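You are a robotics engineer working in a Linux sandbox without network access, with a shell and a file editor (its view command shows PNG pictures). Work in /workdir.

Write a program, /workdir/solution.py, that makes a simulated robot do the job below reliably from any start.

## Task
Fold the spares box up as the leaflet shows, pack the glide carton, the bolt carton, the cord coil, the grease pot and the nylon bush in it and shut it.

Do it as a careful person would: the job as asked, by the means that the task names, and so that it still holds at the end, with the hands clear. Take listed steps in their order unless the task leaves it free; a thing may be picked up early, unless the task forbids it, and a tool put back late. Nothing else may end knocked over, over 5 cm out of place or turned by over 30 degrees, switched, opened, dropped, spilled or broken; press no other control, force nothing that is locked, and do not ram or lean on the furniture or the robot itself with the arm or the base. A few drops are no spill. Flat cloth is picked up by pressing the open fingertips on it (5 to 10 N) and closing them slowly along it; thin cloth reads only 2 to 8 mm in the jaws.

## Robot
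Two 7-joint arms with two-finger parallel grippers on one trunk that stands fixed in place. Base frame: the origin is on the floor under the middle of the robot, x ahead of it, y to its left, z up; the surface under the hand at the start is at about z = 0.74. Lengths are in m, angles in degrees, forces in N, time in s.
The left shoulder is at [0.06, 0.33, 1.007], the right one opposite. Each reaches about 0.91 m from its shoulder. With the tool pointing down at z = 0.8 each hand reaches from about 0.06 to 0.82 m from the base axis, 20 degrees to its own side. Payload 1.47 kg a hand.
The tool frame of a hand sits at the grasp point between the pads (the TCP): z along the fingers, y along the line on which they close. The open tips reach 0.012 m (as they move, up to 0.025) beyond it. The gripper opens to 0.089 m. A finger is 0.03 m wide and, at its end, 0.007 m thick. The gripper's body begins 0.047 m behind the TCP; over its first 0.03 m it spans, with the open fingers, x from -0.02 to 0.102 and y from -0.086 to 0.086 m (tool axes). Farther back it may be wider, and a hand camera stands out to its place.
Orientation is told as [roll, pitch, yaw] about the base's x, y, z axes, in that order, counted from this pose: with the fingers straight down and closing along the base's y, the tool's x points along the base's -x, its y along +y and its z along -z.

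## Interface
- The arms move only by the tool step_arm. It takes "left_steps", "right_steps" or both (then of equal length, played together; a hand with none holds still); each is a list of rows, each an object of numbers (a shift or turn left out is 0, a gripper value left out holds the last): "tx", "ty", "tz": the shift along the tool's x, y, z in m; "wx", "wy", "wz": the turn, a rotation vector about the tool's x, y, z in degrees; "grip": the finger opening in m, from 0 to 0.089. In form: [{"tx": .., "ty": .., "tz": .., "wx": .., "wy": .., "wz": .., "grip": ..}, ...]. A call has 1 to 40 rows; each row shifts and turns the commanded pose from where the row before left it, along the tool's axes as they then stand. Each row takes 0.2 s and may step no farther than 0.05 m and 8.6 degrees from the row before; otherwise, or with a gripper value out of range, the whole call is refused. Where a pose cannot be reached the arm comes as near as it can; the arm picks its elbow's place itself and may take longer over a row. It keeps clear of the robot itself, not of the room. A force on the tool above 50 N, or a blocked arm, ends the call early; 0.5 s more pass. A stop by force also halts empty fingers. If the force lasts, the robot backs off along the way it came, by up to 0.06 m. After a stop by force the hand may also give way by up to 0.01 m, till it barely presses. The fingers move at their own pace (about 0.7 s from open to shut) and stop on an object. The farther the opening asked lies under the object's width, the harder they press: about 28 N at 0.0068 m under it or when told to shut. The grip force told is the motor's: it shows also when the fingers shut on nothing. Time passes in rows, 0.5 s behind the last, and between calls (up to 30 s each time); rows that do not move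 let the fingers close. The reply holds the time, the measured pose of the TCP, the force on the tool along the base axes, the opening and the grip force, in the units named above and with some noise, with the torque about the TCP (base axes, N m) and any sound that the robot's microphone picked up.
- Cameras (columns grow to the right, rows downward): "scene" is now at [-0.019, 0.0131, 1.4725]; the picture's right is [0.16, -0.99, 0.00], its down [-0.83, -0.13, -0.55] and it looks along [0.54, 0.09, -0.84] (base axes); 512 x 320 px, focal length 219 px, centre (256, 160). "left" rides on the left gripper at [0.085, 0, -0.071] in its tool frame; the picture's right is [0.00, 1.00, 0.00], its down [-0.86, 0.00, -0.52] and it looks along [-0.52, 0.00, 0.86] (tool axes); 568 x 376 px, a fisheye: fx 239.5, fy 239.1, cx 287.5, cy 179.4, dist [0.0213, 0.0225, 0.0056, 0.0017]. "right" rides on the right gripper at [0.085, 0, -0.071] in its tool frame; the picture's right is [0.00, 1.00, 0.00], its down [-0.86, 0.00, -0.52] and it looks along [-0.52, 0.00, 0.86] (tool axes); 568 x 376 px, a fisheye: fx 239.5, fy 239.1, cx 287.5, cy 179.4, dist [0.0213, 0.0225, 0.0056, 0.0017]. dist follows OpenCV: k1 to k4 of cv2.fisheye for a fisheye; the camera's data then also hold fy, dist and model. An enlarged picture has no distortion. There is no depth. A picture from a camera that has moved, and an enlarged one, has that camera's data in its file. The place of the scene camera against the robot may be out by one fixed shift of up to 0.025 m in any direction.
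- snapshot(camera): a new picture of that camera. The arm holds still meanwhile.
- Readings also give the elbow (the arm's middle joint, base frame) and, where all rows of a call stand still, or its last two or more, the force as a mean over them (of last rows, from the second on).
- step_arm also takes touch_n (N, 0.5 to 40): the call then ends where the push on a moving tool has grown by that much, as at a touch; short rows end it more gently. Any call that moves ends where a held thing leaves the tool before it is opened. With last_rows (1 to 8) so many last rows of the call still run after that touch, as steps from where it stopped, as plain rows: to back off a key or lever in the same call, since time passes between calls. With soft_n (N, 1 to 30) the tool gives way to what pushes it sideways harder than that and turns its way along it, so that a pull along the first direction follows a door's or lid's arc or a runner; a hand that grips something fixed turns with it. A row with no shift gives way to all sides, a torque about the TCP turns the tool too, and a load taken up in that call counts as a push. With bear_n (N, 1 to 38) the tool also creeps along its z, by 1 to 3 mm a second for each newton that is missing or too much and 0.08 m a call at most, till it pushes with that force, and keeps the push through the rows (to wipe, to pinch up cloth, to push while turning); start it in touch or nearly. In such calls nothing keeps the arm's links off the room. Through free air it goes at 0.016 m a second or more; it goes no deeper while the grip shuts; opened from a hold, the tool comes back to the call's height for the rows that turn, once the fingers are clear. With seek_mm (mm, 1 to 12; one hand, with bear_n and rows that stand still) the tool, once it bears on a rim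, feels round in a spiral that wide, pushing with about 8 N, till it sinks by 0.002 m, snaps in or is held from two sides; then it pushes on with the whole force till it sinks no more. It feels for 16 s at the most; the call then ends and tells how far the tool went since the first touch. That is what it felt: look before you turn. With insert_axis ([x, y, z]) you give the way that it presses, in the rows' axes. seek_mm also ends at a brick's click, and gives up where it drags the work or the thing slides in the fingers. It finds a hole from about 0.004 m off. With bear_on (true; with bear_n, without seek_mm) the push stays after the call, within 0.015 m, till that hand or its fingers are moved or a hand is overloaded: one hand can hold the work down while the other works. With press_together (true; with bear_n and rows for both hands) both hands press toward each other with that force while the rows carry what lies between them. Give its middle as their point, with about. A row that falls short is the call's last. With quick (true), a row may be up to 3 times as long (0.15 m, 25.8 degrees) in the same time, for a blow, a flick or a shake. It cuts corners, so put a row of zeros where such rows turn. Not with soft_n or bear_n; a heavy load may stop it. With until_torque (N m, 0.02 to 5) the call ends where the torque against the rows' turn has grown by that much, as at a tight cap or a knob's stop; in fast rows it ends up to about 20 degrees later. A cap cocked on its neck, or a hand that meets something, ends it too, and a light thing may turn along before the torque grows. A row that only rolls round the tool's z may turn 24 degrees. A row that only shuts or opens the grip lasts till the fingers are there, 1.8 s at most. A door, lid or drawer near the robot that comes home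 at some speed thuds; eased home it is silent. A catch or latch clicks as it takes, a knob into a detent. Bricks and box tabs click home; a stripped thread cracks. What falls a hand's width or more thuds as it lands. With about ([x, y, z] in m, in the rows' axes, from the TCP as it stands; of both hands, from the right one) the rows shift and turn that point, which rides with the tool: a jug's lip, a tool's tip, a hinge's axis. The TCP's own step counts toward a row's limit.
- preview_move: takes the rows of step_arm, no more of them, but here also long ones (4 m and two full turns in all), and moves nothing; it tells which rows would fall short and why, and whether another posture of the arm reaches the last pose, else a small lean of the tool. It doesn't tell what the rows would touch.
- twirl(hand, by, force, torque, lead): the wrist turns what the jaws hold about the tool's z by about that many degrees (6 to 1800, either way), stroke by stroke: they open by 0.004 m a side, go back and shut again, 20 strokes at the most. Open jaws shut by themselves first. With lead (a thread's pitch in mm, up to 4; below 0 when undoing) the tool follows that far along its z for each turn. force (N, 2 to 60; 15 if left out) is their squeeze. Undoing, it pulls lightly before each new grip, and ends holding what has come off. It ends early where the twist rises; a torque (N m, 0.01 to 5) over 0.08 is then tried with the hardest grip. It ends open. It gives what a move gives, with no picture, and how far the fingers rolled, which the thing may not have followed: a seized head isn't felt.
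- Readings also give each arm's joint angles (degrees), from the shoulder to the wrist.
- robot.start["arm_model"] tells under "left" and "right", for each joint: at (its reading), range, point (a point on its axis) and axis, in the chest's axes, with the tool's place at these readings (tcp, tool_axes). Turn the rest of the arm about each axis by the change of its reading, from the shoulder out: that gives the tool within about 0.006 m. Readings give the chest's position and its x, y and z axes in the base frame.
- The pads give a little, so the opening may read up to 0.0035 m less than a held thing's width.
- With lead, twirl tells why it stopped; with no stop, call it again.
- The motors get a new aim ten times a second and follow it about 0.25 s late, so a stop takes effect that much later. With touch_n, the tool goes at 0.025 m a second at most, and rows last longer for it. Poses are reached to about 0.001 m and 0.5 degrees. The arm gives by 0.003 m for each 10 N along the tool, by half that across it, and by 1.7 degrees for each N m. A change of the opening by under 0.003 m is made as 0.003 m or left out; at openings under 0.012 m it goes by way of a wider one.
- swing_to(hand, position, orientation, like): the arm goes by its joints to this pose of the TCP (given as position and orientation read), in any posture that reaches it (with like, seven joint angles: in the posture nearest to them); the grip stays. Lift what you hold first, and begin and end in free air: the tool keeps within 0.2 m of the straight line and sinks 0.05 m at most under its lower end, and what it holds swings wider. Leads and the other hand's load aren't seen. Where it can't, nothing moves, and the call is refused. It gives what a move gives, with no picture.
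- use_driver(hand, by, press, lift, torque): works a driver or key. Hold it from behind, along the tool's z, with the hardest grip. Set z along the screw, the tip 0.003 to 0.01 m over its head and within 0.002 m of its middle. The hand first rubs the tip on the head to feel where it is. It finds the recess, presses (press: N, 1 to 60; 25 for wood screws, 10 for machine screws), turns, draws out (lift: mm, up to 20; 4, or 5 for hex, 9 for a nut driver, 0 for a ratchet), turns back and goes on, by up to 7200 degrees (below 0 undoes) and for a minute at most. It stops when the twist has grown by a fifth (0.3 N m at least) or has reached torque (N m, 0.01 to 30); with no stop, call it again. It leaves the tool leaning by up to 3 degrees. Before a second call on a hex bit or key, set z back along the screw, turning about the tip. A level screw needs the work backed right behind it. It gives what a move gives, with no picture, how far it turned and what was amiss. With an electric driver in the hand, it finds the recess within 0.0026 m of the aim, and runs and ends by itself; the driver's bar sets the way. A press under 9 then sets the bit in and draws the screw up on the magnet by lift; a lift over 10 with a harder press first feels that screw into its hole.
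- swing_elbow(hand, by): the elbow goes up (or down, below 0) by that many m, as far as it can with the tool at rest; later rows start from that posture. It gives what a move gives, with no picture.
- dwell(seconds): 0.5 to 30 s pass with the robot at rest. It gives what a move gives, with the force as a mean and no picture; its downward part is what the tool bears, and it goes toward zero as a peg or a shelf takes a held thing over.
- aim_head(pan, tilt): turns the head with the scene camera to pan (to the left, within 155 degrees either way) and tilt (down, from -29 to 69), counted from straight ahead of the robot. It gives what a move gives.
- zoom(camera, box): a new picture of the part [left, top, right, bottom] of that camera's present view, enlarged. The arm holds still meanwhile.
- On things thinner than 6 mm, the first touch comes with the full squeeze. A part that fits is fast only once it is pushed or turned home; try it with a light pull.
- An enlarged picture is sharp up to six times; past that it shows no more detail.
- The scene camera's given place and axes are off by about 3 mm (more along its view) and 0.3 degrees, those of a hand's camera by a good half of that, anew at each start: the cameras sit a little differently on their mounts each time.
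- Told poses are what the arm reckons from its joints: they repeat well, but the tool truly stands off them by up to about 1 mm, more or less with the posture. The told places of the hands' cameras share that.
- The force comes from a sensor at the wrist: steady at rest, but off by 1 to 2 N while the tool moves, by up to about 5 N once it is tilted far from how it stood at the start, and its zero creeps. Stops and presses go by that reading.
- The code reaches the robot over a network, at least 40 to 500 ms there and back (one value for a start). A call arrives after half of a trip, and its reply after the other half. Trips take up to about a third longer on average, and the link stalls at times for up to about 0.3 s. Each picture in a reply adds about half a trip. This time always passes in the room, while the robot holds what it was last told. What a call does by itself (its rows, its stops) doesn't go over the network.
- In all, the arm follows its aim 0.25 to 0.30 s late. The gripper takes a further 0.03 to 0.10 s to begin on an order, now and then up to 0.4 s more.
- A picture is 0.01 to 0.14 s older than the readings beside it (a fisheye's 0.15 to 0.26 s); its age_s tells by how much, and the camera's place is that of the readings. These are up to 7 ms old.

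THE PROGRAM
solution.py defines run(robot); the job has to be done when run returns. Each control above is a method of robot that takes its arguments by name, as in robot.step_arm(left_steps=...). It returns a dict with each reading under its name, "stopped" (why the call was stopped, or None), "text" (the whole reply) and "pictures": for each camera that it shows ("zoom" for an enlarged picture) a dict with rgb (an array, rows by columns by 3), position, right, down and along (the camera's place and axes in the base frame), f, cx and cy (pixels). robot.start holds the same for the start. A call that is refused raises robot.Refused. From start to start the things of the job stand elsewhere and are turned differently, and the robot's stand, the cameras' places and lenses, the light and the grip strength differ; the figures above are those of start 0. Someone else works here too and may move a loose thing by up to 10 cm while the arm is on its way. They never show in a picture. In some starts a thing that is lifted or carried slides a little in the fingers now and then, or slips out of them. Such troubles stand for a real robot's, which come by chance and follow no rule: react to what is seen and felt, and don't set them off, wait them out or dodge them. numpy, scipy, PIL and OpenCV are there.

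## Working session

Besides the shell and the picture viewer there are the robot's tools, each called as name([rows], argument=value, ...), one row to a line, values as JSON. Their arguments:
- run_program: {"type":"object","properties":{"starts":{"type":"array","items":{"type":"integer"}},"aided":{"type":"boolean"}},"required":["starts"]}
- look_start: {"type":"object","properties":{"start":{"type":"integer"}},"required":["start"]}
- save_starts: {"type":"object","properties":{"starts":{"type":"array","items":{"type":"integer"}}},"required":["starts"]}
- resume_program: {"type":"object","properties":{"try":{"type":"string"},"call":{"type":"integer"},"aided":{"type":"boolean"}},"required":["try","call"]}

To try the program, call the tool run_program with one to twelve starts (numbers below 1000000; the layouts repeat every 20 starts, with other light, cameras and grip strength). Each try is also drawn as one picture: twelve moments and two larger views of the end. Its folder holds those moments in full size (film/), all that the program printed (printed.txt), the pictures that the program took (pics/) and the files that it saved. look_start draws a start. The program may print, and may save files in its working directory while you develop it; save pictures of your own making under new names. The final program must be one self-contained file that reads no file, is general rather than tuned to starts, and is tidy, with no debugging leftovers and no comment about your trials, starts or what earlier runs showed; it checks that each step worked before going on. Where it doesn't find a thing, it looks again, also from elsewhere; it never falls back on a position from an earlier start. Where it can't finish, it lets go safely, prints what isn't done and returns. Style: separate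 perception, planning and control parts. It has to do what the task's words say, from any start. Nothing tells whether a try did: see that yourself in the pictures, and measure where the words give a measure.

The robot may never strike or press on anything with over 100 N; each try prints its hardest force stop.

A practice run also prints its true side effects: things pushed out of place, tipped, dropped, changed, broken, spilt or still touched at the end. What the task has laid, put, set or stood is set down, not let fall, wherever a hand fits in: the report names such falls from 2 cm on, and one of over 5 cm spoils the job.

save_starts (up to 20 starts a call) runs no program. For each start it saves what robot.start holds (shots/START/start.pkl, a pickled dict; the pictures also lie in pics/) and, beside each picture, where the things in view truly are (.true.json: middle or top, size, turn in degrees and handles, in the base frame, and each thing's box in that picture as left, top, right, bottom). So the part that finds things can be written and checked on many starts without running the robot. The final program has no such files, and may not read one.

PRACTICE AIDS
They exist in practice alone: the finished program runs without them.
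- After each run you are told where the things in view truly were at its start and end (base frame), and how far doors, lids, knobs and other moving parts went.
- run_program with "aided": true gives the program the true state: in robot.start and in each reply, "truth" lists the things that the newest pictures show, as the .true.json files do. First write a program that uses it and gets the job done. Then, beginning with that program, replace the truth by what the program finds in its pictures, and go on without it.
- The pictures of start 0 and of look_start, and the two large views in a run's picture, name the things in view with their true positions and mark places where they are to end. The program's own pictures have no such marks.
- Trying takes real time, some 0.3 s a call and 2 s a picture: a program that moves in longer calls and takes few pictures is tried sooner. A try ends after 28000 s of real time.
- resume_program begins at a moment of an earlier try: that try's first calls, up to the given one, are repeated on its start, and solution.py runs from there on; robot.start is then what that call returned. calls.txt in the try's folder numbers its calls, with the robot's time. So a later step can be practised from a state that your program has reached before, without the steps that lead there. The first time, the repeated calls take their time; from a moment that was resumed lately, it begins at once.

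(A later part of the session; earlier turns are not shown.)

```bash
cd /workdir && cat src/5_job.py; cat dev/build.sh; cat dev/drop.py
```

```text
# ======================================================================================
# The job
# ======================================================================================

TRIES = 4
HEAD_VIEWS = ((12, 57), (35, 50), (-15, 45))


class Job:
    """The leaflet's steps in order, each looked at before the next one begins."""

    def __init__(self, robot):
        self.arms = Arms(robot)
        self.left, self.right = self.arms[LEFT], self.arms[RIGHT]
        self.eye = Eye()
        self.box = Box(WORKPLACE)
        self.front_locked = False
        self.just_doubted = False

    def steps(self):
        """What is to be done, as (words, function, arguments)."""
        steps = [("find the blank", self.find_blank, ())]
        steps += [(f"fold up the {side_panel(side)}", self.fold, (side_fold(side), SIDES_STATION))
                  for side in (LEFT, RIGHT)]
        steps += [(f"fold in the {SIDE_NAMES[side]} ears", self.fold_ears, (side,))
                  for side in (RIGHT, LEFT)]
        steps += [("roll and lock the front wall", self.roll_front, ()),
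                  ("fold up the back wall", self.fold_back_wall, ()),
                  ("lay the lid on the table", self.set_reared, (True,))]
        steps += [(f"fold the {fold.panel}", self.fold, (fold, LID_STATION))
                  for fold in (flap_fold(), wing_fold(LEFT), wing_fold(RIGHT))]
        steps += [("set the tray down again", self.set_reared, (False,)),
                  ("pack the spares", self.pack, ()),
                  ("shut the lid", self.shut, ())]
        return steps

    def do(self):
        steps = self.steps()
        for index, (_, step, arguments) in enumerate(steps):
            try:
                step(*arguments)
            except Exception as fault:
                print(f"Stopped: {fault}.")
                print("Not done: " + "; ".join(words for words, _, _ in steps[index:]) + ".")
                break
        else:
            print("The box is folded, packed and shut.")
        self.let_go()

    # ---- looking ---------------------------------------------------------------------

    def adopt(self, box):
        self.box = box
        self.arms.frame = box.frame

    def expect(self, angles):
        self.box = self.box.folded(angles)

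    def search(self, view):
        """Look for the box with the head turned to (pan, tilt), the hands out of the way."""
        self.left.park()
        self.right.park()
        self.arms.call("aim_head", pan=view[0], tilt=view[1])
        self.adopt(self.eye.search(self.arms.picture("scene"), self.box))

    def find_blank(self):
        """Find the blank, and learn from it how the hands' cameras are mounted."""
        for view in HEAD_VIEWS:
            self.search(view)
            if self.calibrate(self.left, play=15):
                self.survey()
                self.left.park()
                self.calibrate(self.right, play=1)
                return self.right.park()
        raise Fault("the blank is not to be seen")

    def calibrate(self, hand, play):
        pictures = []
        for pose in calibration_poses(hand.side):
            with suppress(Fault):
                hand.fly(pose)
            pictures.append(hand.picture())
        return self.eye.calibrate(pictures, self.box, play)

    def survey(self, loose=(), before=None):
        """Look at the whole box. It may be as expected, or still as it was before."""
        self.right.park()
        for view in (None, *HEAD_VIEWS):
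            if view:
                self.search(view)
            guesses = [self.box]
            if before and (before.angles, before.reared) != (self.box.angles, self.box.reared):
                guesses.append(replace(before, frame=self.box.frame))
            self.left.fly(survey_pose(self.box, loose))
            box = self.eye.box(self.left.picture(), guesses, loose)
            if box:
                return self.adopt(box)
        raise Fault("the box is not to be seen")

    def confirm(self, hand):
        """A last look from where the hand is. After an alarm the fresh survey is trusted."""
        self.just_doubted = not self.just_doubted and self.eye.moved(hand.picture(), self.box)
        if self.just_doubted:
            raise Fault("the box seems to have been moved")

    def ensure(self, done, attempt, station, loose=()):
        """Bring the box to the station and try until the step is seen to be done."""
        for _ in range(TRIES):
            if done():
                return
            before = self.box
            try:
                self.bring(station)
                attempt()
            except Fault as fault:
                print(f"Trying again: {fault}.")
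                self.let_go()
            self.survey(loose, before)
        if not done():
            raise Fault(f"still not done after {TRIES} tries")

    def let_go(self):
        """Open what is gripped and take both hands up and away, as far as they will go."""
        for hand in (self.right, self.left):
            try:
                hand.sync()
                if hand.gripping:
                    hand.grip(min(hand.width + 16, 89))
                hand.park()
            except Fault as fault:
                print(f"While letting go: {fault}.")

    # ---- moving the box --------------------------------------------------------------

    def bring(self, station):
        """A standing wall is a handle; a flat blank is only dragged into reach."""
        flat = self.box.angles["left side"] < 60
        tolerance = (120, 180) if flat else (15, 5)
        for _ in range(TRIES):
            if station is None or self.box.reared or self.box.frame.near(station, *tolerance):
                return
            if flat:
                self.left.hold(Pose(vec(30, 0), 270, gap=50), 14)
                self.left.slide(replace(station, heading=self.box.frame.heading))
                self.left.lift_off()
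            else:
                self.left.pinch(wall_grip(LEFT, 0, 180, z=24))
                self.left.slide(station)
                self.left.unpinch()
            self.adopt(replace(self.box, frame=self.arms.frame))
            self.survey()
        if not self.box.frame.near(station, *tolerance):
            raise Fault("the box does not follow the hand")

    # ---- folding ---------------------------------------------------------------------

    def hold_and_hover(self, holder, hold, newton, hover):
        """One hand holds the card down, the other hovers. The left one goes first."""
        worker = self.arms[-holder.side]
        if worker is self.left:
            worker.fly(hover)
        holder.hold(hold, newton)
        if worker is self.right:
            worker.fly(hover)
        self.confirm(worker)

    def fold(self, fold, station):
        self.ensure(lambda: self.box.angles[fold.panel] >= fold.least,
                    lambda: self.raise_panel(fold), station, [fold.panel])

    def raise_panel(self, fold):
        worker, holder = self.arms[fold.side], self.arms[-fold.side]
        angle = self.box.angles[fold.panel]
        self.hold_and_hover(holder, fold.holder, 26, fold.astride(angle).at_height(100))
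        if angle < 8:
            self.lift_edge(worker, fold)
        worker.move(fold.astride(angle), step=10, touch_n=GUARD)
        worker.move(*fold.bend(angle), step=4, settle=2)
        self.arms.wait(fold.hold)
        worker.move(*fold.unbend())
        holder.lift_off()

    def lift_edge(self, hand, fold):
        """No finger fits under a flat panel: friction on its cut edge lifts it."""
        hand.move(fold.pad(fold.length + 7, 7), settle=3)
        hand.tare()
        hand.move(fold.pad(fold.length + 7, 2), settle=3)
        if not hand.push(-Z, 2, stiffness=3, stride=1, tries=9):
            raise Fault("the fingertip does not find the table")
        hand.shift(-12 * fold.out - fold.dip * Z, step=2, settle=2)
        hand.push(-fold.out, 11, stiffness=1.8, stride=5, tries=5)
        hand.move(*fold.edge_arc(hand.pose), settle=2)
        slipped = hand.force @ fold.out < 3
        hand.shift(26 * fold.out, step=5, settle=1)
        hand.sync()
        if slipped:
            raise Fault(f"the edge of the {fold.panel} slipped off the finger")

    def fold_ears(self, side):
        ears = [EarFold(side, end) for end in (FRONT, BACK)]

        def unfolded():
            return [ear for ear in ears if self.box.angles[ear.panel] < ear.least]

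        self.ensure(lambda: not unfolded(), lambda: self.sweep_ears(unfolded()),
                    SIDES_STATION, [ear.panel for ear in ears])

    def sweep_ears(self, ears):
        worker, holder = self.arms[ears[0].side], self.arms[-ears[0].side]
        self.hold_and_hover(holder, floor_holder(holder.side), 20,
                            ears[0].approach()[0].at_height(100))
        for ear in ears:
            worker.travel(worker.pose.shifted(V * ear.side * 20),
                          ear.approach()[0].at_height(100))
            worker.move(*ear.approach(), step=15)
            worker.move(*ear.sweep(), step=6)
            worker.move(*ear.pinch(), step=3, settle=3)
            self.arms.wait(ear.hold)
            worker.move(*ear.leave(), step=10)
        holder.lift_off()

    def roll_front(self):
        self.ensure(lambda: self.front_locked and self.box.angles["front wall"] > 75,
                    self.roll_and_lock, SIDES_STATION, ["front wall"])

    def roll_and_lock(self):
        """The right hand holds the box by its side wall while the left one works."""
        roll, left, right = FrontRoll(), self.left, self.right
        standing = self.box.angles["front wall"] > 75
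        left.park()
        right.pinch(wall_grip(RIGHT, 42, -180))
        right.slide(FRONT_STATION)
        self.adopt(replace(self.box, frame=FRONT_STATION))
        grip = right.pose
        if standing:
            left.fly(roll.squeeze(30, 100, gap=50))
            left.move(roll.squeeze(30, 17, gap=50), step=5, touch_n=GUARD)
        else:
            self.raise_front(roll)
            self.fold_front_down(roll)
        self.lock_tabs(roll)
        self.front_locked = standing or self.arms.clicks >= 2
        self.expect(dict.fromkeys(LOCKED_PANELS, 90.0))
        left.park()
        right.move(grip)
        right.slide(LID_STATION)
        right.unpinch()
        self.adopt(replace(self.box, frame=LID_STATION))

    def raise_front(self, roll):
        """The box is tipped so that the fingers get under the flat front."""
        left, right, grip = self.left, self.right, self.right.pose
        curled = self.box.angles["wall top"] > 25
        path = roll.raise_curl() if curled else roll.raise_wall()
        left.fly(path[0].shifted(-14 * U).at_height(100))
        self.confirm(left)
        if not curled:
            right.move(grip.pitched(5.5, 74), twist=1, settle=2)
        left.move(path[0].shifted(-14 * U), step=20)
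        left.move(path[0], step=3, settle=2)
        right.move(grip.shifted(-2.5 * Z), twist=1, settle=2)
        left.move(*path, step=6)

    def fold_front_down(self, roll):
        left = self.left
        self.expect(CURLED_FRONT)
        left.move(*roll.fold_over(), step=4, settle=2)
        left.move(*roll.straddle(), settle=2)
        left.move(*roll.fold_down(), step=4, settle=2)
        if left.width > left.gap + 6:
            raise Fault("the front wall has slipped from the fingers")

    def lock_tabs(self, roll):
        """Squeeze the double wall shut, then press its top until the tabs click home."""
        left = self.left
        left.move(*roll.push_tabs(), step=3, settle=2)
        left.move(roll.squeeze(14, 9, gap=0), settle=3)
        left.move(roll.squeeze(12, 15, gap=0), step=1, settle=3)
        left.move(roll.squeeze(12, 9, gap=0), step=1, settle=3)
        if not 6 < left.width < 12:
            raise Fault("the double wall is not shut between the fingers")
        left.move(roll.squeeze(14, 12, gap=36), settle=3)
        left.move(left.pose.at_height(85))
        left.travel(roll.on_wall_top().at_height(85))
        left.move(roll.on_wall_top(), settle=2)
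        left.push(-Z, 26, stiffness=3, stride=4, tries=6)
        left.shift(40 * Z, step=10)

    def fold_back_wall(self):
        self.ensure(lambda: self.box.angles["back wall"] >= 28, self.raise_back_wall,
                    LID_STATION, ["back wall"])

    def raise_back_wall(self):
        """The right hand tips the box so that the left one gets under the lid."""
        left, right = self.left, self.right
        beside = wing_hook(16).shifted(30 * V)
        left.fly(beside.shifted(60 * Z))
        right.pinch(wall_grip(RIGHT, 0, 0))
        self.confirm(right)
        grip = right.pose
        left.move(beside)
        right.move(grip.pitched(-9, -74), twist=1, settle=2)
        left.move(wing_hook(16), step=6, settle=2)
        right.move(grip.shifted(-1.5 * Z), twist=1, settle=2)
        left.move(*[wing_hook(a) for a in [*range(16, 97, 4), 98]], step=10, settle=2)
        self.arms.wait(10)
        left.move(*[wing_hook(a) for a in range(90, 29, -6)], step=10, settle=2)
        left.shift(50 * V)
        right.unpinch()

    def set_reared(self, reared):
        self.ensure(lambda: self.box.reared == reared, self.tip_over, None, ["back wall"])

    def tip_over(self):
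        """Rock the box about the back wall's hinge, onto its lid or back onto its floor."""
        start = self.box.angles["back wall"] + 16
        pose = on_reared_tray if self.box.reared else inside_lid
        self.left.fly(pose(start).shifted(40 * Z), height=200)
        self.confirm(self.left)
        self.left.move(*[pose(a) for a in [*np.arange(start, 2, -3), 1]], step=7, settle=2)
        self.left.shift(100 * Z)
        self.box = replace(self.box, reared=not self.box.reared)

    # ---- packing ---------------------------------------------------------------------

    def pack(self):
        for _ in range(len(SPARES) + 3 * TRIES):
            self.bring(LID_STATION)
            self.left.park()
            spare, seen = self.next_spare()
            if not spare:
                return
            try:
                self.pack_spare(spare, seen)
            except Fault as fault:
                print(f"Trying again: {fault}.")
                self.let_go()
                self.survey()
        raise Fault(f"the {spare.name} could not be packed")

    def spares_in(self, picture, centre, reach):
        seen = {spare: self.eye.spare(spare, picture, centre, reach, self.box) for spare in SPARES}
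        return {spare: sighting for spare, sighting in seen.items() if sighting}

    def next_spare(self):
        """The first spare that is not in its slot, if any, and what is seen around it."""
        self.right.fly(Pose(vec(-45, -10, 130), -180, gap=80), height=130)
        inside = self.spares_in(self.right.picture(), self.box.frame, 80)
        for spare in SPARES:
            seen = inside if spare in inside else self.find(spare)
            if not at_slot(spare, seen[spare], self.box.frame):
                return spare, seen
        return None, inside

    def find(self, spare):
        """Where the spare is, and those around it."""
        for place in LOOKOUTS:
            self.right.fly(lookout_pose(place, self.box.frame))
            seen = self.spares_in(self.right.picture(), place, 220)
            if spare in seen:
                return seen
        raise Fault(f"the {spare.name} is not to be seen")

    def take(self, spare, seen):
        """Come down on the spare, looking again on the way, and grip it."""
        right = self.right
        pick = pick_pose(spare, seen, self.box.frame)
        for height in (60, SPARE_HEIGHT - GRIP_HEIGHT + 8):
            right.travel(pick.shifted(height * Z))
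            seen[spare] = self.eye.spare_again(spare, right.picture(), seen[spare])
            if not seen[spare]:
                raise Fault(f"the {spare.name} is not where it was")
            pick = pick_pose(spare, seen, self.box.frame)
        right.move(pick.shifted(height * Z))
        right.move(pick, step=3, touch_n=3)
        right.grip(spare.length - 7)
        if not right.gripping or abs(right.width - spare.length) > 4:
            raise Fault(f"the fingers have missed the {spare.name}")
        return pick

    def set_down(self, spare, pose):
        """Carry the spare to that pose, and let go once it is felt to stand."""
        right = self.right
        pose = pose.opened(right.gap)
        right.travel(*carry_path(right.pose, pose))
        if not right.gripping:
            raise Fault(f"the {spare.name} has slipped out")
        self.confirm(right)
        right.move(pose.shifted(30 * Z), step=10, touch_n=4)
        right.follow([pose.shifted(6 * Z)], step=3, touch_n=3) or right.follow(
            [pose.shifted(-4 * Z)], step=1.5, touch_n=2)
        if right.tip[2] > pose.tip[2] + SAG + 2:
            raise Fault(f"something is in the way of the {spare.name}")
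        right.grip(spare.length + 6)
        right.move(right.pose.at_height(OVER_WALL), step=10)

    def pack_spare(self, spare, seen):
        pick = self.take(spare, seen)
        try:
            self.set_down(spare, slot_pose(spare))
        except Fault:
            if self.right.gripping:
                self.set_down(spare, pick)
            raise

    # ---- shutting --------------------------------------------------------------------

    def shut(self):
        self.ensure(lambda: self.box.angles["lid"] > 82 and self.box.angles["back wall"] > 82,
                    self.tuck_lid, LID_STATION, ["back wall", "lid"])

    def tuck_lid(self):
        """The right hand holds the box against the lid's spring, then guides the flap in."""
        left, right = self.left, self.right
        start = self.box.angles["back wall"] - 4
        behind = behind_lid(start).shifted(19 * U)
        left.fly(behind.at_height(220), height=220)
        right.hold(corner_holder(), 20)
        self.confirm(right)
        left.move(behind, *[behind_lid(a) for a in np.arange(start, 91, 3)], step=15)
        left.move(*[on_lid(a) for a in range(90, 44, -5)], step=10)
        left.move(*[on_lid(a) for a in range(43, 24, -2)], step=5, settle=2)
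        right.shift(vec(-3, -3, 10), step=3, settle=1)
        right.sync()
        right.travel(right.pose.shifted(vec(-50, 0, 4)), before_flap(-120, 64))
        right.move(before_flap(-90, 66), step=10)
        right.move(*[before_flap(u, z) for u, z in ((-82, 60), (-74, 55), (-66, 53.5), (-60, 54))],
                   step=3, settle=2)
        left.move(*[on_lid(a) for a in (20, 15, 11)], step=2, settle=2)
        right.shift(vec(-25, 0, 2), step=5)
        left.move(on_lid(6), on_lid(2), step=2, settle=2)
        left.shift(30 * Z, step=3)
        right.shift(vec(-10, -60, 60))
        self.expect(dict.fromkeys(PANELS.keys() - {"floor"}, 90.0))


def run(robot):
    Job(robot).do()
#!/bin/sh
# build.sh            -> final program
# build.sh TRUTH FIRST LAST VERBOSE -> development build
cd /workdir
cat src/[1-5]_*.py > solution.py
if [ -n "$1" ]; then echo "TRUTH,FIRST,LAST,VERBOSE=$1,${2:-0},${3:-None},${4:-0}" >> solution.py; cat dev/hook.py >> solution.py; fi
python3 -c "import solution" && rm -rf __pycache__

_sd=Job.set_down
def set_down(self,spare,pose):
    todo=DROPS.get(spare.name.split()[-1] if 'carton' not in spare.name else spare.name.split()[0],[])
    if todo:
        v=todo.pop(0); R=self.right; pose=pose.opened(R.gap); path=carry_path(R.pose,pose)
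        u=pose.tip[0]
        if isinstance(v,tuple): u,v=v
        R.travel(*path[:-1],path[-1].shifted(vec(u-pose.tip[0],v-pose.tip[1])))
        g=R.gap; R.follow([R.pose.opened(spare.length+3)],settle=1); R.follow([R.pose.opened(g)],settle=3)
        self.arms.picture('right'); t=Dev.last.get(spare.name)
        print('DROP',spare.name,(u,v),t and (self.box.frame.to_local(np.array(t['centre'])*1000),t['yaw'],t.get('tilt')))
    return _sd(self,spare,pose)
Job.set_down=set_down
```

```bash
cd /workdir && cat dev/hook.py | head -120; grep -h -i "wing" runs/058_start222/log.txt | head -20
```

```text
# ---------------- development only ----------------
import pickle, traceback, time as _time
np.set_printoptions(precision=1, suppress=True, linewidth=200)
SHORT={'left side':'LS','right side':'RS','left front ear':'LFE','right front ear':'RFE','left back ear':'LBE','right back ear':'RBE','front wall':'FW','wall top':'WT','inner wall':'IW','back wall':'BW','lid':'LID','left lid wing':'LW','right lid wing':'RW','lid flap':'FL'}
import builtins
_LOG=[]
def print(*a,**k):
    t=' '.join(map(str,a)); _LOG.append(t)
    if not t.startswith((' ','*')): builtins.print(f'[{Dev.step}]',t[:200])
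class Dev:
    T={}; log=[]; step=''; job=None; last={}; calls=0
def _note(r):
    for t in r.get('truth',[]) or []: Dev.T[t['name']]=t
def truth_box():
    T=Dev.T; b=T['spares box']; ang={k:(T['spares box '+k]['now'] if 'spares box '+k in T else 0.0) for k in PANELS}
    reared=b['tilt']>12
    g=lambda n:complex(*T['spares box '+n]['pivot'][:2])*1000
    if reared: L=[(74,'back wall'),(122,'lid'),(260,'lid flap')]
    else:
        L=[(86.5j,'left side'),(-86.5j,'right side'),(-74,'front wall'),(74,'back wall')]
        if abs(ang['lid'])<3: L+=[(74+48*cos(ang['back wall']),'lid'),(74+186*cos(ang['back wall']),'lid flap')]
    L=[(complex(a),g(n)) for a,n in L if 'spares box '+n in Dev.last]
    if not reared: L+=[(0,complex(*b['centre'][:2])*1000)]
    if len(L)<3: k=np.exp(1j*np.radians(b['yaw']+90)); a,w=np.array(L).T
    else: a,w=np.array(L).T; k=((w-w.mean())*np.conj(a-a.mean())).sum(); k/=abs(k)
    o=w.mean()-k*a.mean()
    return Box(Frame(o.real,o.imag,float(np.degrees(np.angle(k)))),ang,reared)
def truth_spare(sp):
    t=Dev.last.get(sp.name)
    return t and Sighting(Frame(t['centre'][0]*1000,t['centre'][1]*1000,t['yaw']),t['foot_top_z'][0]*1000-TABLE_Z)
def fmt(b):
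    if b is None: return 'None'
    return f"({b.frame.x:.1f},{b.frame.y:.1f},{b.frame.heading:.1f}){'R' if b.reared else ''} "+' '.join(f"{v}{b.angles[k]:.0f}" for k,v in SHORT.items() if abs(b.angles[k])>1.5)
_call=Arms.call
def call(self,tool,**kw):
    r=_call(self,tool,**kw); _note(r); Dev.calls+=1
    if r.get('stopped') and kw.get('touch_n')!=2 and 'left the tool' not in r['text']: print('  STOP',Dev.calls,r['stopped'])
    if tool=='swing_to': print('  swing',kw['hand'],kw['like'],r[kw['hand']+'_joint angles'])
    if 'heard' in r['text']: print('  ',Dev.calls,re.findall('heard:.*',r['text']))
    if tool in('snapshot','zoom'):
        name=kw['camera'] if tool=='snapshot' else 'zoom'; p=dict(r['pictures'][name]); p['rgb']=cv2.imencode('.png',p['rgb'])[1]
        Dev.last={t['name']:t for t in r.get('truth',[]) or []}
        try: tb=truth_box()
        except Exception: tb=None
        pk=lambda b:b and dict(x=b.frame.x,y=b.frame.y,heading=b.frame.heading,angles=b.angles,reared=b.reared)
        import sys
        Dev.log.append(dict(pic=p,camera=kw['camera'],tool=tool,step=Dev.step,by=[f.name for f in traceback.extract_stack() if f.name not in('picture','call')][-1],call=Dev.calls,truth=Dev.last,box=pk(tb),guess=pk(Dev.job.box),read={k:v for k,v in self.readings.items() if k.startswith(('left_','right_','clock'))}))
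    return r
Arms.call=call
def safe_truth():
    try: return truth_box()
    except Exception: return None
def _trace(cls,name,after):
    f=getattr(cls,name)
    def g(self,*a,**k):
        r=f(self,*a,**k); after(self,r,*a); return r
    setattr(cls,name,g)
_trace(Eye,'box',lambda s,r,pic,*a:setattr(Dev,'ag',agreement(s.view(pic),r) if r else 0))
def _sp(s,r,sp,pic,c,reach,*a):
    t=truth_spare(sp)
    if reach<100 and (r or reach<50): print('  see',sp.name,reach,r and Dev.job.box.frame.to_local(r.frame.to_base(r.base*Z)),'err',r and t and np.array([r.frame.x-t.frame.x,r.frame.y-t.frame.y,r.base-t.base]))
_trace(Eye,'spare',_sp); _trace(Eye,'spare_again',lambda s,r,sp,pic,last:_sp(s,r,sp,pic,None,20))
_trace(Hand,'unwind',lambda s,r,*a:None)
def hs(h): return f"{h.name[0].upper()}{h.tip} F{h.force} w{h.width:.1f}/{h.read('gripper_force'):.0f}N"
_trace(Job,'survey',lambda s,r,*a:print(f"  [{Dev.calls} {s.arms.readings['clock']:.0f}s] {fmt(s.box)}"+f" ag{Dev.ag:.2f}"+('' if not Dev.last else '\n     truth '+fmt(safe_truth()))))
_trace(Hand,'grip',lambda s,r,*a:print('  grip',a,hs(s)))
_trace(Hand,'push',lambda s,r,*a:VERBOSE and print('  push',r,hs(s)))
_trace(Hand,'slide',lambda s,r,*a:print('  slid',hs(s)))
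_trace(Hand,'move',lambda s,r,*a:VERBOSE and VERBOSE>1 and print('    mv',Dev.calls,hs(s)))
def run(robot):
    job=Dev.job=Job(robot); _note(robot.start); t0=_time.time()
    steps=job.steps()
    def named(w,f):
        def g(*a):
            Dev.step=w; print('*',w)
            try: f(*a)
            except Fault: raise
            except Exception: print('Traceback',traceback.format_exc()[-180:]); print(' ',traceback.format_exc()); raise
        return g
    steps=[(w,named(w,f),a) for w,f,a in steps]
    if FIRST:
        for h in job.arms.hands.values():
            if h.read('gripper_force')>5: h.gap=0
        job.front_locked=FIRST>5
        if TRUTH: job.box=Box(Frame(*TRUTH[:3]),{k:float(TRUTH[3].get(SHORT.get(k),0)) for k in PANELS},TRUTH[4]); job.adopt(job.box); job.survey()
        else: job.arms.picture('scene'); job.arms.picture('left'); job.adopt(truth_box())
    job.steps=lambda:steps[FIRST:LAST]
    try: job.do()
    except Exception: print(traceback.format_exc()[-190:]); print(' ',traceback.format_exc())
    print('robot time',job.arms.readings['clock'],'calls',Dev.calls,'pics',len(Dev.log),'real',round(_time.time()-t0))
    open('log.txt','w').write('\n'.join(_LOG)+'\n')
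    pickle.dump(Dev.log,open('log.pkl','wb'))
  swing left [-9.599999999999994, 0, 0, 110, 0, 70, -2.5] [-11.1, -11.0, -2.9, 127.5, -0.3, 63.6, -13.9]
  swing left [5.1000000000000085, 0, 0, 110, 0, 70, 19.1] [14.4, -3.6, -27.2, 119.2, -1.7, 64.2, -12.4]
* fold the left lid wing
* fold the right lid wing
  swing right [23.5, 0, 0, 110, 0, 70, 20.0] [25.0, 9.0, 1.9, 107.7, -0.6, 63.5, 26.8]
  swing right [38.400000000000006, 0, 0, 110, 0, 70, 42.0] [36.9, -4.8, -1.1, 121.3, 0.4, 63.6, 35.5]
```

```bash
cd /workdir && for d in runs/058_start* runs/056_start*; do echo -n "$d: "; grep -A14 "fold the right lid wing" $d/log.txt | grep "^  \[" | head -1 | grep -o "LW[0-9]* RW[0-9]*"; done
```

```text
runs/058_start103: runs/058_start113: runs/058_start114: runs/058_start115: runs/058_start116: runs/058_start117: runs/058_start118: runs/058_start119: runs/058_start221: runs/058_start222: runs/058_start240: runs/058_start267: runs/056_start0: runs/056_start10: runs/056_start11: runs/056_start12: runs/056_start4: runs/056_start5: runs/056_start6: runs/056_start7: runs/056_start8: runs/056_start9: 
```

```bash
cd /workdir && grep -n -A8 "fold the right lid wing" runs/058_start222/log.txt | cut -c1-160; for d in runs/058_start* runs/056_start*; do echo -n "$d: "; awk '/^\* set the tray/{exit} /^  \[/{l=$0} END{print l}' $d/log.txt | grep -o "BW.*"; done
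```

```text
209:* fold the right lid wing
210-    mv 271 L[194.2  30.2  11.8] F[ 0.2 -0.   0. ] w0.0/23N
211-    mv 273 L[194.7  30.6   6.5] F[-3.4  0.5  6.8] w0.0/22N
212-    mv 274 L[194.6  30.7   6.3] F[-5.5  1.1 13.6] w0.0/22N
213-    mv 275 L[194.4  30.2   6.2] F[-6.8  1.5 18.6] w0.0/22N
214-    mv 276 L[194.5  30.3   6.1] F[-7.   0.7 22.6] w0.0/22N
215-    mv 277 L[194.5  30.2   6.1] F[-6.3  0.9 23.8] w0.0/22N
216-    mv 278 L[194.4  30.3   6.1] F[-4.9 -0.1 24.3] w0.0/22N
217-    mv 279 L[194.5  30.3   6.1] F[-4.9 -0.2 24.3] w0.0/22N
runs/058_start103: BW40 LW98 RW95 FL57 ag0.87
runs/058_start113: BW39 LW98 RW95 FL58 ag0.89
runs/058_start114: BW38 LW95 RW96 FL58 ag0.88
runs/058_start115: BW39 LW97 RW93 FL57 ag0.86
runs/058_start116: BW39 LW98 RW97 FL56 ag0.86
runs/058_start117: BW40 LW96 RW96 FL56 ag0.89
runs/058_start118: BW39 LW97 RW94 FL57 ag0.95
runs/058_start119: BW40 LW97 RW94 FL59 ag0.84
runs/058_start221: BW39 LW98 RW94 FL56 ag0.89
runs/058_start222: BW40 LW98 RW90 FL59 ag0.88
runs/058_start240: BW42 LW97 RW95 FL55 ag0.87
runs/058_start267: BW38 LW95 RW95 FL59 ag0.87
runs/056_start0: BW40 LW97 RW98 FL59 ag0.91
runs/056_start10: BW40 LW98 RW96 FL57 ag0.88
runs/056_start11: BW39 LW97 RW98 FL58 ag0.89
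runs/056_start12: BW37 LW96 RW98 FL59 ag0.85
runs/056_start4: BW39 LW97 RW96 FL57 ag0.88
runs/056_start5: BW39 LW95 RW95 FL58 ag0.87
runs/056_start6: BW40 LW97 RW97 FL58 ag0.86
runs/056_start7: BW39 LW98 RW94 FL56 ag0.87
runs/056_start8: BW39 LW95 RW95 FL59 ag0.80
runs/056_start9: BW39 LW99 RW95 FL57 ag0.86
```

```bash
cd /workdir && python3 - <<'E'
import sys
sys.path.insert(0,'dev'); from ed import sub
sub(3,"least=88, holder=holder","least=92, holder=holder")
E
sh dev/build.sh 0 0 None 2 && timeout 500 python3 dev/dry.py | tail -5; sh dev/build.sh && wc -l solution.py && tail -3 solution.py && python3 -m pyflakes solution.py
```

```text
[shut the lid] The box is folded, packed and shut.
[shut the lid] robot time 842.3000000000429 calls 331 pics 53 real 56
dry clock 842
1766 solution.py

def run(robot):
    Job(robot).do()
python3.13: No module named pyflakes
```

run_program(starts=[300,301,302,303,304,305,306,307,308,309,310,311])

```text
start 300: the program ran to its end; ended at 1066 s after 427 calls; force stops 0; side effects: none; picture: runs/059_start300/film.png
truly, at the start (base frame, m): spares box middle [0.467, 0.154, 0.741], turned -64.0 degrees; glide carton middle [0.457, -0.06, 0.759], turned -84.0 degrees; spares box inside top [0.468, 0.154, 0.743], turned -64.0 degrees; bolt carton middle [0.467, -0.152, 0.759], turned -84.0 degrees; cord coil middle [0.546, -0.095, 0.758], turned -84.0 degrees; grease pot middle [0.373, -0.069, 0.759], turned -84.0 degrees; nylon bush middle [0.382, -0.158, 0.759], turned -84.0 degrees; spares board middle [0.462, -0.104, 0.744], turned -84.0 degrees; spares box front wall middle [0.379, 0.11, 0.741], turned to -0.0 degrees (shut 90.0, open 0.0); spares box left side middle [0.417, 0.253, 0.741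], turned to 0.0 degrees (shut 90.0, open 0.0); spares box wall top middle [0.354, 0.098, 0.741], turned to -0.0 degrees (shut 90.0, open 0.0); spares box left front ear middle [0.328, 0.208, 0.741], turned to -0.0 degrees (shut 90.0, open 0.0); spares box back wall middle [0.555, 0.197, 0.741], turned to -0.0 degrees (shut 90.0, open 0.0); spares box inner wall middle [0.33, 0.086, 0.741], turned to -0.0 degrees (shut 90.0, open 0.0); spares box right side middle [0.516, 0.054, 0.741], turned to 0.0 degrees (shut 90.0, open 0.0); spares box right front ear middle [0.426, 0.01, 0.741], turned to -0.0 degrees (shut 90.0, open 0.0)
truly, at the end (base frame, m): spares box middle [0.418, 0.183, 0.741], turned -89.0 degrees; spares board middle [0.462, -0.104, 0.744], turned -84.0 degrees; spares box right lid wing middle [0.423, 0.102, 0.774], turned to 94.1 degrees (shut 90.0, open 0.0); spares box left lid wing middle [0.421, 0.264, 0.774], turned to 94.1 degrees (shut 90.0, open 0.0); spares box right side middle [0.419, 0.097, 0.766], turned to 91.0 degrees (shut 90.0, open 0.0); spares box left side middle [0.417, 0.27, 0.766], turned to 89.1 degrees (shut 90.0, open 0.0); spares box lid middle [0.425, 0.183, 0.792], turned to 90.7 degrees (shut 90.0, open 0.0); spares box wall top middle [0.347, 0.182, 0.79], turned to 89.1 degrees (shut 90.0, open 0.0); spares box lid flap middle [0.355, 0.182, 0.774], turned to 88.7 degrees (shut 90.0, open 0.0); spares box inner wall middle [0.351, 0.182, 0.766], turned to 90.1 degrees (shut 90.0, open 0.0); spares box back wall middle [0.493, 0.184, 0.766], turned to 87.5 degrees (shut 90.0, open 0.0); spares box front wall middle [0.344, 0.182, 0.766], turned to 89.4 degrees (shut 90.0, open 0.0); cloth tub middle [0.739, 0.624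, 0.78], turned -90.0 degrees
truly, parts that move: spares box front wall turns from 90 (shut) to 0 (open) degrees: -0 at the start, -0.4 to 91.4 on the way, 89.4 at the end; spares box left side turns from 90 (shut) to 0 (open) degrees: 0 at the start, 0 to 130.5 on the way, 89.1 at the end; spares box wall top turns from 90 (shut) to 0 (open) degrees: -0 at the start, -0 to 96.9 on the way, 89.1 at the end; spares box left front ear turns from 90 (shut) to 0 (open) degrees: -0 at the start, -0 to 160.9 on the way, 89.6 at the end; spares box back wall turns from 90 (shut) to 0 (open) degrees: -0 at the start, -1.1 to 90.7 on the way, 87.5 at the end; spares box inner wall turns from 90 (shut) to 0 (open) degrees: -0 at the start, -0 to 108.9 on the way, 90.1 at the end; spares box right side turns from 90 (shut) to 0 (open) degrees: 0 at the start, 0 to 133 on the way, 91 at the end; spares box right front ear turns from 90 (shut) to 0 (open) degrees: -0 at the start, -0 to 161.8 on the way, 89.6 at the end
The box is folded, packed and shut.

start 301: the program ran to its end; ended at 1143 s after 425 calls; force stops 0; side effects: none; picture: runs/059_start301/film.png
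truly, at the start (base frame, m): spares box middle [0.47, 0.198, 0.741], turned -77.0 degrees; glide carton middle [0.499, -0.052, 0.759], turned -95.0 degrees; spares box inside top [0.472, 0.199, 0.743], turned -77.0 degrees; bolt carton middle [0.491, -0.144, 0.759], turned -95.0 degrees; cord coil middle [0.58, -0.105, 0.758], turned -95.0 degrees; grease pot middle [0.415, -0.044, 0.759], turned -95.0 degrees; nylon bush middle [0.406, -0.133, 0.759], turned -95.0 degrees; spares box lid middle [0.656, 0.243, 0.741], turned to 0.0 degrees (shut 90.0, open 0.0); spares box back wall middle [0.566, 0.221, 0.741], turned to -0.0 degrees (shut 90.0, open 0.0); spares box left lid wing middle [0.636, 0.341, 0.741], turned to 0.0 degrees (shut 90.0, open 0.0); spares box right lid wing middle [0.683, 0.146, 0.741], turned to 0.0 degrees (shut 90.0, open 0.0); spares box left back ear middle [0.54, 0.328, 0.741], turned to 0.0 degrees (shut 90.0, open 0.0); spares box lid flap middle [0.742, 0.263, 0.741], turned to 0.0 degrees (shut 90.0, open 0.0); spares box right back ear middle [0.591, 0.114, 0.741], turned to 0.0 degrees (shut 90.0, open 0.0); spares board middle [0.495, -0.097, 0.744], turned -95.0 degrees; spares box left side middle [0.445, 0.306, 0.741], turned to 0.0 degrees (shut 90.0, open 0.0)
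truly, at the end (base frame, m): spares box middle [0.419, 0.182, 0.741], turned -90.0 degrees; spares box inside top [0.42, 0.182, 0.743], turned -90.0 degrees; spares board middle [0.495, -0.097, 0.744], turned -95.0 degrees; spares box right lid wing middle [0.422, 0.102, 0.773], turned to 94.7 degrees (shut 90.0, open 0.0); spares box left lid wing middle [0.422, 0.263, 0.773], turned to 95.1 degrees (shut 90.0, open 0.0); spares box left side middle [0.418, 0.269, 0.766], turned to 89.1 degrees (shut 90.0, open 0.0); spares box right side middle [0.419, 0.096, 0.766], turned to 91.0 degrees (shut 90.0, open 0.0); spares box lid middle [0.426, 0.182, 0.791], turned to 90.7 degrees (shut 90.0, open 0.0); spares box wall top middle [0.348, 0.182, 0.79], turned to 88.9 degrees (shut 90.0, open 0.0); spares box lid flap middle [0.356, 0.182, 0.774], turned to 88.7 degrees (shut 90.0, open 0.0); spares box inner wall middle [0.351, 0.182, 0.766], turned to 90.3 degrees (shut 90.0, open 0.0); spares box front wall middle [0.344, 0.182, 0.766], turned to 89.4 degrees (shut 90.0, open 0.0); spares box back wall middle [0.494, 0.183, 0.766], turned to 87.6 degrees (shut 90.0, open 0.0); cloth tub middle [0.739, 0.624, 0.78], turned -90.0 degrees
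truly, parts that move: spares box lid turns from 90 (shut) to 0 (open) degrees: 0 at the start, -0.2 to 90.7 on the way, 90.7 at the end; spares box back wall turns from 90 (shut) to 0 (open) degrees: -0 at the start, -1.1 to 90.7 on the way, 87.6 at the end; spares box left lid wing turns from 90 (shut) to 0 (open) degrees: 0 at the start, 0 to 159.2 on the way, 95.1 at the end; spares box right lid wing turns from 90 (shut) to 0 (open) degrees: 0 at the start, 0 to 158.5 on the way, 94.7 at the end; spares box left back ear turns from 90 (shut) to 0 (open) degrees: 0 at the start, 0 to 163.8 on the way, 92.5 at the end; spares box lid flap turns from 90 (shut) to 0 (open) degrees: 0 at the start, 0 to 102.3 on the way, 88.7 at the end; spares box right back ear turns from 90 (shut) to 0 (open) degrees: 0 at the start, 0 to 168.3 on the way, 93.8 at the end; spares box left side turns from 90 (shut) to 0 (open) degrees: 0 at the start, 0 to 131.8 on the way, 89.1 at the end
The box is folded, packed and shut.

start 302: the program ran to its end; ended at 1119 s after 425 calls; force stops 0; side effects: none; picture: runs/059_start302/film.png
truly, at the start (base frame, m): spares box middle [0.48, 0.196, 0.741], turned -101.0 degrees; glide carton middle [0.487, -0.05, 0.759], turned -84.0 degrees; spares box inside top [0.482, 0.196, 0.743], turned -101.0 degrees; bolt carton middle [0.497, -0.143, 0.759], turned -84.0 degrees; cord coil middle [0.576, -0.086, 0.758], turned -84.0 degrees; grease pot middle [0.402, -0.06, 0.759], turned -84.0 degrees; nylon bush middle [0.412, -0.149, 0.759], turned -84.0 degrees; spares box left side middle [0.502, 0.305, 0.741], turned to 0.0 degrees (shut 90.0, open 0.0); spares box left front ear middle [0.404, 0.324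, 0.741], turned to -0.0 degrees (shut 90.0, open 0.0); spares box front wall middle [0.384, 0.215, 0.741], turned to -0.0 degrees (shut 90.0, open 0.0); spares box wall top middle [0.357, 0.221, 0.741], turned to -0.0 degrees (shut 90.0, open 0.0); spares box left back ear middle [0.598, 0.286, 0.741], turned to 0.0 degrees (shut 90.0, open 0.0); spares box inner wall middle [0.331, 0.226, 0.741], turned to 0.0 degrees (shut 90.0, open 0.0); spares box back wall middle [0.577, 0.177, 0.741], turned to -0.0 degrees (shut 90.0, open 0.0); spares board middle [0.491, -0.095, 0.744], turned -84.0 degrees; spares box right side middle [0.459, 0.088, 0.741], turned to 0.0 degrees (shut 90.0, open 0.0)
truly, at the end (base frame, m): spares box middle [0.419, 0.183, 0.741], turned -89.0 degrees; spares box inside top [0.42, 0.183, 0.743], turned -89.0 degrees; spares board middle [0.491, -0.095, 0.744], turned -84.0 degrees; spares box left lid wing middle [0.421, 0.264, 0.773], turned to 95.1 degrees (shut 90.0, open 0.0); spares box right lid wing middle [0.423, 0.103, 0.773], turned to 94.0 degrees (shut 90.0, open 0.0); spares box left side middle [0.417, 0.27, 0.766], turned to 89.1 degrees (shut 90.0, open 0.0); spares box right side middle [0.42, 0.097, 0.766], turned to 90.9 degrees (shut 90.0, open 0.0); spares box lid middle [0.426, 0.183, 0.791], turned to 91.1 degrees (shut 90.0, open 0.0); spares box wall top middle [0.348, 0.182, 0.79], turned to 89.2 degrees (shut 90.0, open 0.0); spares box lid flap middle [0.356, 0.182, 0.773], turned to 88.4 degrees (shut 90.0, open 0.0); spares box inner wall middle [0.351, 0.182, 0.766], turned to 90.0 degrees (shut 90.0, open 0.0); spares box back wall middle [0.494, 0.184, 0.766], turned to 87.5 degrees (shut 90.0, open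 0.0); spares box front wall middle [0.344, 0.182, 0.766], turned to 89.4 degrees (shut 90.0, open 0.0); cloth tub middle [0.739, 0.624, 0.78], turned -90.0 degrees
truly, parts that move: spares box left side turns from 90 (shut) to 0 (open) degrees: 0 at the start, 0 to 132.4 on the way, 89.1 at the end; spares box left front ear turns from 90 (shut) to 0 (open) degrees: -0 at the start, -0 to 159.6 on the way, 89.6 at the end; spares box front wall turns from 90 (shut) to 0 (open) degrees: -0 at the start, -0.3 to 91.4 on the way, 89.4 at the end; spares box wall top turns from 90 (shut) to 0 (open) degrees: -0 at the start, -0 to 97.6 on the way, 89.2 at the end; spares box left back ear turns from 90 (shut) to 0 (open) degrees: 0 at the start, 0 to 163 on the way, 91.8 at the end; spares box inner wall turns from 90 (shut) to 0 (open) degrees: 0 at the start, 0 to 108.3 on the way, 90 at the end; spares box back wall turns from 90 (shut) to 0 (open) degrees: -0 at the start, -1.1 to 90.7 on the way, 87.5 at the end; spares box right side turns from 90 (shut) to 0 (open) degrees: 0 at the start, 0 to 130.8 on the way, 90.9 at the end
The box is folded, packed and shut.

start 303: the program ran to its end; ended at 1057 s after 423 calls; force stops 0; side effects: none; picture: runs/059_start303/film.png
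truly, at the start (base frame, m): spares box middle [0.476, 0.17, 0.741], turned -92.0 degrees; glide carton middle [0.482, -0.054, 0.759], turned -95.0 degrees; spares box inside top [0.478, 0.17, 0.743], turned -92.0 degrees; bolt carton middle [0.474, -0.147, 0.759], turned -95.0 degrees; cord coil middle [0.562, -0.106, 0.758], turned -95.0 degrees; grease pot middle [0.397, -0.047, 0.759], turned -95.0 degrees; nylon bush middle [0.389, -0.136, 0.759], turned -95.0 degrees; spares board middle [0.478, -0.099, 0.744], turned -95.0 degrees; spares box front wall middle [0.378, 0.174, 0.741], turned to -0.0 degrees (shut 90.0, open 0.0); spares box wall top middle [0.351, 0.175, 0.741], turned to -0.0 degrees (shut 90.0, open 0.0); spares box left front ear middle [0.38, 0.284, 0.741], turned to -0.0 degrees (shut 90.0, open 0.0); spares box inner wall middle [0.324, 0.175, 0.741], turned to 0.0 degrees (shut 90.0, open 0.0); spares box left side middle [0.48, 0.281, 0.741], turned to 0.0 degrees (shut 90.0, open 0.0); spares box right front ear middle [0.373, 0.063, 0.741], turned to -0.0 degrees (shut 90.0, open 0.0); spares box right side middle [0.472, 0.06, 0.741], turned to 0.0 degrees (shut 90.0, open 0.0); spares box back wall middle [0.574, 0.167, 0.741], turned to -0.0 degrees (shut 90.0, open 0.0)
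truly, at the end (base frame, m): spares box middle [0.419, 0.182, 0.741], turned -90.0 degrees; spares box inside top [0.421, 0.182, 0.743], turned -90.0 degrees; spares board middle [0.478, -0.099, 0.744], turned -95.0 degrees; spares box right lid wing middle [0.423, 0.101, 0.774], turned to 93.2 degrees (shut 90.0, open 0.0); spares box left lid wing middle [0.422, 0.262, 0.774], turned to 95.6 degrees (shut 90.0, open 0.0); spares box left side middle [0.418, 0.268, 0.766], turned to 89.2 degrees (shut 90.0, open 0.0); spares box right side middle [0.419, 0.095, 0.766], turned to 90.8 degrees (shut 90.0, open 0.0); spares box lid middle [0.426, 0.182, 0.792], turned to 90.7 degrees (shut 90.0, open 0.0); spares box wall top middle [0.348, 0.181, 0.79], turned to 89.3 degrees (shut 90.0, open 0.0); spares box lid flap middle [0.356, 0.181, 0.774], turned to 88.7 degrees (shut 90.0, open 0.0); spares box inner wall middle [0.352, 0.181, 0.766], turned to 89.8 degrees (shut 90.0, open 0.0); spares box front wall middle [0.345, 0.181, 0.766], turned to 89.4 degrees (shut 90.0, open 0.0); spares box back wall middle [0.494, 0.182, 0.766], turned to 87.5 degrees (shut 90.0, open 0.0); cloth tub middle [0.739, 0.624, 0.78], turned -90.0 degrees
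truly, parts that move: spares box front wall turns from 90 (shut) to 0 (open) degrees: -0 at the start, -0.2 to 91.4 on the way, 89.4 at the end; spares box wall top turns from 90 (shut) to 0 (open) degrees: -0 at the start, -0 to 98.1 on the way, 89.3 at the end; spares box left front ear turns from 90 (shut) to 0 (open) degrees: -0 at the start, -0 to 162.6 on the way, 89.6 at the end; spares box inner wall turns from 90 (shut) to 0 (open) degrees: 0 at the start, 0 to 109.2 on the way, 89.8 at the end; spares box left side turns from 90 (shut) to 0 (open) degrees: 0 at the start, 0 to 133.4 on the way, 89.2 at the end; spares box right front ear turns from 90 (shut) to 0 (open) degrees: -0 at the start, -0 to 161.8 on the way, 89.6 at the end; spares box right side turns from 90 (shut) to 0 (open) degrees: 0 at the start, 0 to 128.3 on the way, 90.8 at the end; spares box back wall turns from 90 (shut) to 0 (open) degrees: -0 at the start, -1.1 to 90.7 on the way, 87.5 at the end
The box is folded, packed and shut.

start 304: the program ran to its end; ended at 1079 s after 426 calls; force stops 0; side effects: none; picture: runs/059_start304/film.png
truly, at the start (base frame, m): spares box middle [0.482, 0.2, 0.741], turned -108.0 degrees; glide carton middle [0.485, -0.057, 0.759], turned -86.0 degrees; spares box inside top [0.483, 0.199, 0.743], turned -108.0 degrees; bolt carton middle [0.492, -0.15, 0.759], turned -86.0 degrees; cord coil middle [0.573, -0.096, 0.758], turned -86.0 degrees; grease pot middle [0.401, -0.063, 0.759], turned -86.0 degrees; nylon bush middle [0.407, -0.153, 0.759], turned -86.0 degrees; spares board middle [0.489, -0.102, 0.744], turned -86.0 degrees; spares box front wall middle [0.388, 0.23, 0.741], turned to -0.0 degrees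 (shut 90.0, open 0.0); spares box wall top middle [0.362, 0.238, 0.741], turned to -0.0 degrees (shut 90.0, open 0.0); spares box right front ear middle [0.353, 0.125, 0.741], turned to -0.0 degrees (shut 90.0, open 0.0); spares box inner wall middle [0.336, 0.246, 0.741], turned to 0.0 degrees (shut 90.0, open 0.0); spares box right side middle [0.448, 0.095, 0.741], turned to 0.0 degrees (shut 90.0, open 0.0); spares box left front ear middle [0.42, 0.336, 0.741], turned to -0.0 degrees (shut 90.0, open 0.0); spares box left side middle [0.515, 0.305, 0.741], turned to 0.0 degrees (shut 90.0, open 0.0); spares box back wall middle [0.575, 0.17, 0.741], turned to -0.0 degrees (shut 90.0, open 0.0)
truly, at the end (base frame, m): spares box middle [0.417, 0.181, 0.741], turned -89.0 degrees; spares box inside top [0.419, 0.181, 0.743], turned -89.0 degrees; spares board middle [0.489, -0.102, 0.744], turned -86.0 degrees; spares box left lid wing middle [0.419, 0.262, 0.774], turned to 94.0 degrees (shut 90.0, open 0.0); spares box right lid wing middle [0.423, 0.101, 0.774], turned to 94.6 degrees (shut 90.0, open 0.0); spares box left side middle [0.415, 0.268, 0.766], turned to 89.1 degrees (shut 90.0, open 0.0); spares box right side middle [0.419, 0.095, 0.766], turned to 91.0 degrees (shut 90.0, open 0.0); spares box lid middle [0.424, 0.181, 0.792], turned to 90.7 degrees (shut 90.0, open 0.0); spares box wall top middle [0.346, 0.179, 0.79], turned to 89.1 degrees (shut 90.0, open 0.0); spares box lid flap middle [0.354, 0.18, 0.774], turned to 88.6 degrees (shut 90.0, open 0.0); spares box inner wall middle [0.35, 0.18, 0.766], turned to 90.0 degrees (shut 90.0, open 0.0); spares box front wall middle [0.343, 0.179, 0.766], turned to 89.4 degrees (shut 90.0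, open 0.0); spares box back wall middle [0.492, 0.183, 0.766], turned to 87.5 degrees (shut 90.0, open 0.0); cloth tub middle [0.739, 0.624, 0.78], turned -90.0 degrees
truly, parts that move: spares box front wall turns from 90 (shut) to 0 (open) degrees: -0 at the start, -0 to 91.4 on the way, 89.4 at the end; spares box wall top turns from 90 (shut) to 0 (open) degrees: -0 at the start, -0 to 97.5 on the way, 89.1 at the end; spares box right front ear turns from 90 (shut) to 0 (open) degrees: -0 at the start, -0 to 156.9 on the way, 89.6 at the end; spares box inner wall turns from 90 (shut) to 0 (open) degrees: 0 at the start, 0 to 108.6 on the way, 90 at the end; spares box right side turns from 90 (shut) to 0 (open) degrees: 0 at the start, 0 to 130.4 on the way, 91 at the end; spares box left front ear turns from 90 (shut) to 0 (open) degrees: -0 at the start, -0 to 157.9 on the way, 89.6 at the end; spares box left side turns from 90 (shut) to 0 (open) degrees: 0 at the start, 0 to 132.6 on the way, 89.1 at the end; spares box back wall turns from 90 (shut) to 0 (open) degrees: -0 at the start, -1.1 to 90.7 on the way, 87.5 at the end
The box is folded, packed and shut.

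start 305: the program ran to its end; ended at 1031 s after 424 calls; force stops 0; side effects: none; picture: runs/059_start305/film.png
truly, at the start (base frame, m): spares box middle [0.538, 0.222, 0.741], turned -77.0 degrees; glide carton middle [0.475, -0.053, 0.759], turned -95.0 degrees; spares box inside top [0.54, 0.223, 0.743], turned -77.0 degrees; bolt carton middle [0.467, -0.146, 0.759], turned -95.0 degrees; cord coil middle [0.556, -0.105, 0.758], turned -95.0 degrees; grease pot middle [0.39, -0.046, 0.759], turned -95.0 degrees; nylon bush middle [0.383, -0.136, 0.759], turned -95.0 degrees; spares box front wall middle [0.442, 0.2, 0.741], turned to -0.0 degrees (shut 90.0, open 0.0); spares box wall top middle [0.416, 0.194, 0.741], turned to -0.0 degrees (shut 90.0, open 0.0); spares box left front ear middle [0.416, 0.308, 0.741], turned to -0.0 degrees (shut 90.0, open 0.0); spares board middle [0.471, -0.098, 0.744], turned -95.0 degrees; spares box inner wall middle [0.389, 0.188, 0.741], turned to 0.0 degrees (shut 90.0, open 0.0); spares box left side middle [0.514, 0.33, 0.741], turned to 0.0 degrees (shut 90.0, open 0.0); spares box right front ear middle [0.465, 0.092, 0.741], turned to -0.0 degrees (shut 90.0, open 0.0); spares box right side middle [0.563, 0.114, 0.741], turned to 0.0 degrees (shut 90.0, open 0.0); spares box back wall middle [0.634, 0.244, 0.741], turned to -0.0 degrees (shut 90.0, open 0.0)
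truly, at the end (base frame, m): spares box middle [0.418, 0.185, 0.741], turned -90.0 degrees; spares box inside top [0.42, 0.185, 0.743], turned -90.0 degrees; spares board middle [0.471, -0.098, 0.744], turned -95.0 degrees; spares box right lid wing middle [0.422, 0.105, 0.773], turned to 95.1 degrees (shut 90.0, open 0.0); spares box left lid wing middle [0.421, 0.266, 0.773], turned to 94.5 degrees (shut 90.0, open 0.0); spares box right side middle [0.419, 0.099, 0.766], turned to 91.0 degrees (shut 90.0, open 0.0); spares box left side middle [0.418, 0.272, 0.766], turned to 89.1 degrees (shut 90.0, open 0.0); spares box lid middle [0.425, 0.185, 0.791], turned to 90.8 degrees (shut 90.0, open 0.0); spares box wall top middle [0.347, 0.185, 0.79], turned to 89.0 degrees (shut 90.0, open 0.0); spares box lid flap middle [0.355, 0.185, 0.774], turned to 88.6 degrees (shut 90.0, open 0.0); spares box inner wall middle [0.351, 0.185, 0.766], turned to 90.1 degrees (shut 90.0, open 0.0); spares box front wall middle [0.344, 0.185, 0.766], turned to 89.4 degrees (shut 90.0, open 0.0); spares box back wall middle [0.493, 0.186, 0.766], turned to 87.5 degrees (shut 90.0, open 0.0); cloth tub middle [0.739, 0.624, 0.78], turned -90.0 degrees
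truly, parts that move: spares box front wall turns from 90 (shut) to 0 (open) degrees: -0 at the start, -0 to 91.5 on the way, 89.4 at the end; spares box wall top turns from 90 (shut) to 0 (open) degrees: -0 at the start, -0 to 97.2 on the way, 89 at the end; spares box left front ear turns from 90 (shut) to 0 (open) degrees: -0 at the start, -0 to 158.1 on the way, 89.6 at the end; spares box inner wall turns from 90 (shut) to 0 (open) degrees: 0 at the start, 0 to 109.8 on the way, 90.1 at the end; spares box left side turns from 90 (shut) to 0 (open) degrees: 0 at the start, 0 to 131.6 on the way, 89.1 at the end; spares box right front ear turns from 90 (shut) to 0 (open) degrees: -0 at the start, -0 to 167.4 on the way, 89.6 at the end; spares box right side turns from 90 (shut) to 0 (open) degrees: 0 at the start, 0 to 131.9 on the way, 91 at the end; spares box back wall turns from 90 (shut) to 0 (open) degrees: -0 at the start, -1.1 to 90.7 on the way, 87.5 at the end
The box is folded, packed and shut.

start 306: the program ran to its end; ended at 1114 s after 429 calls; force stops 0; side effects: none; picture: runs/059_start306/film.png
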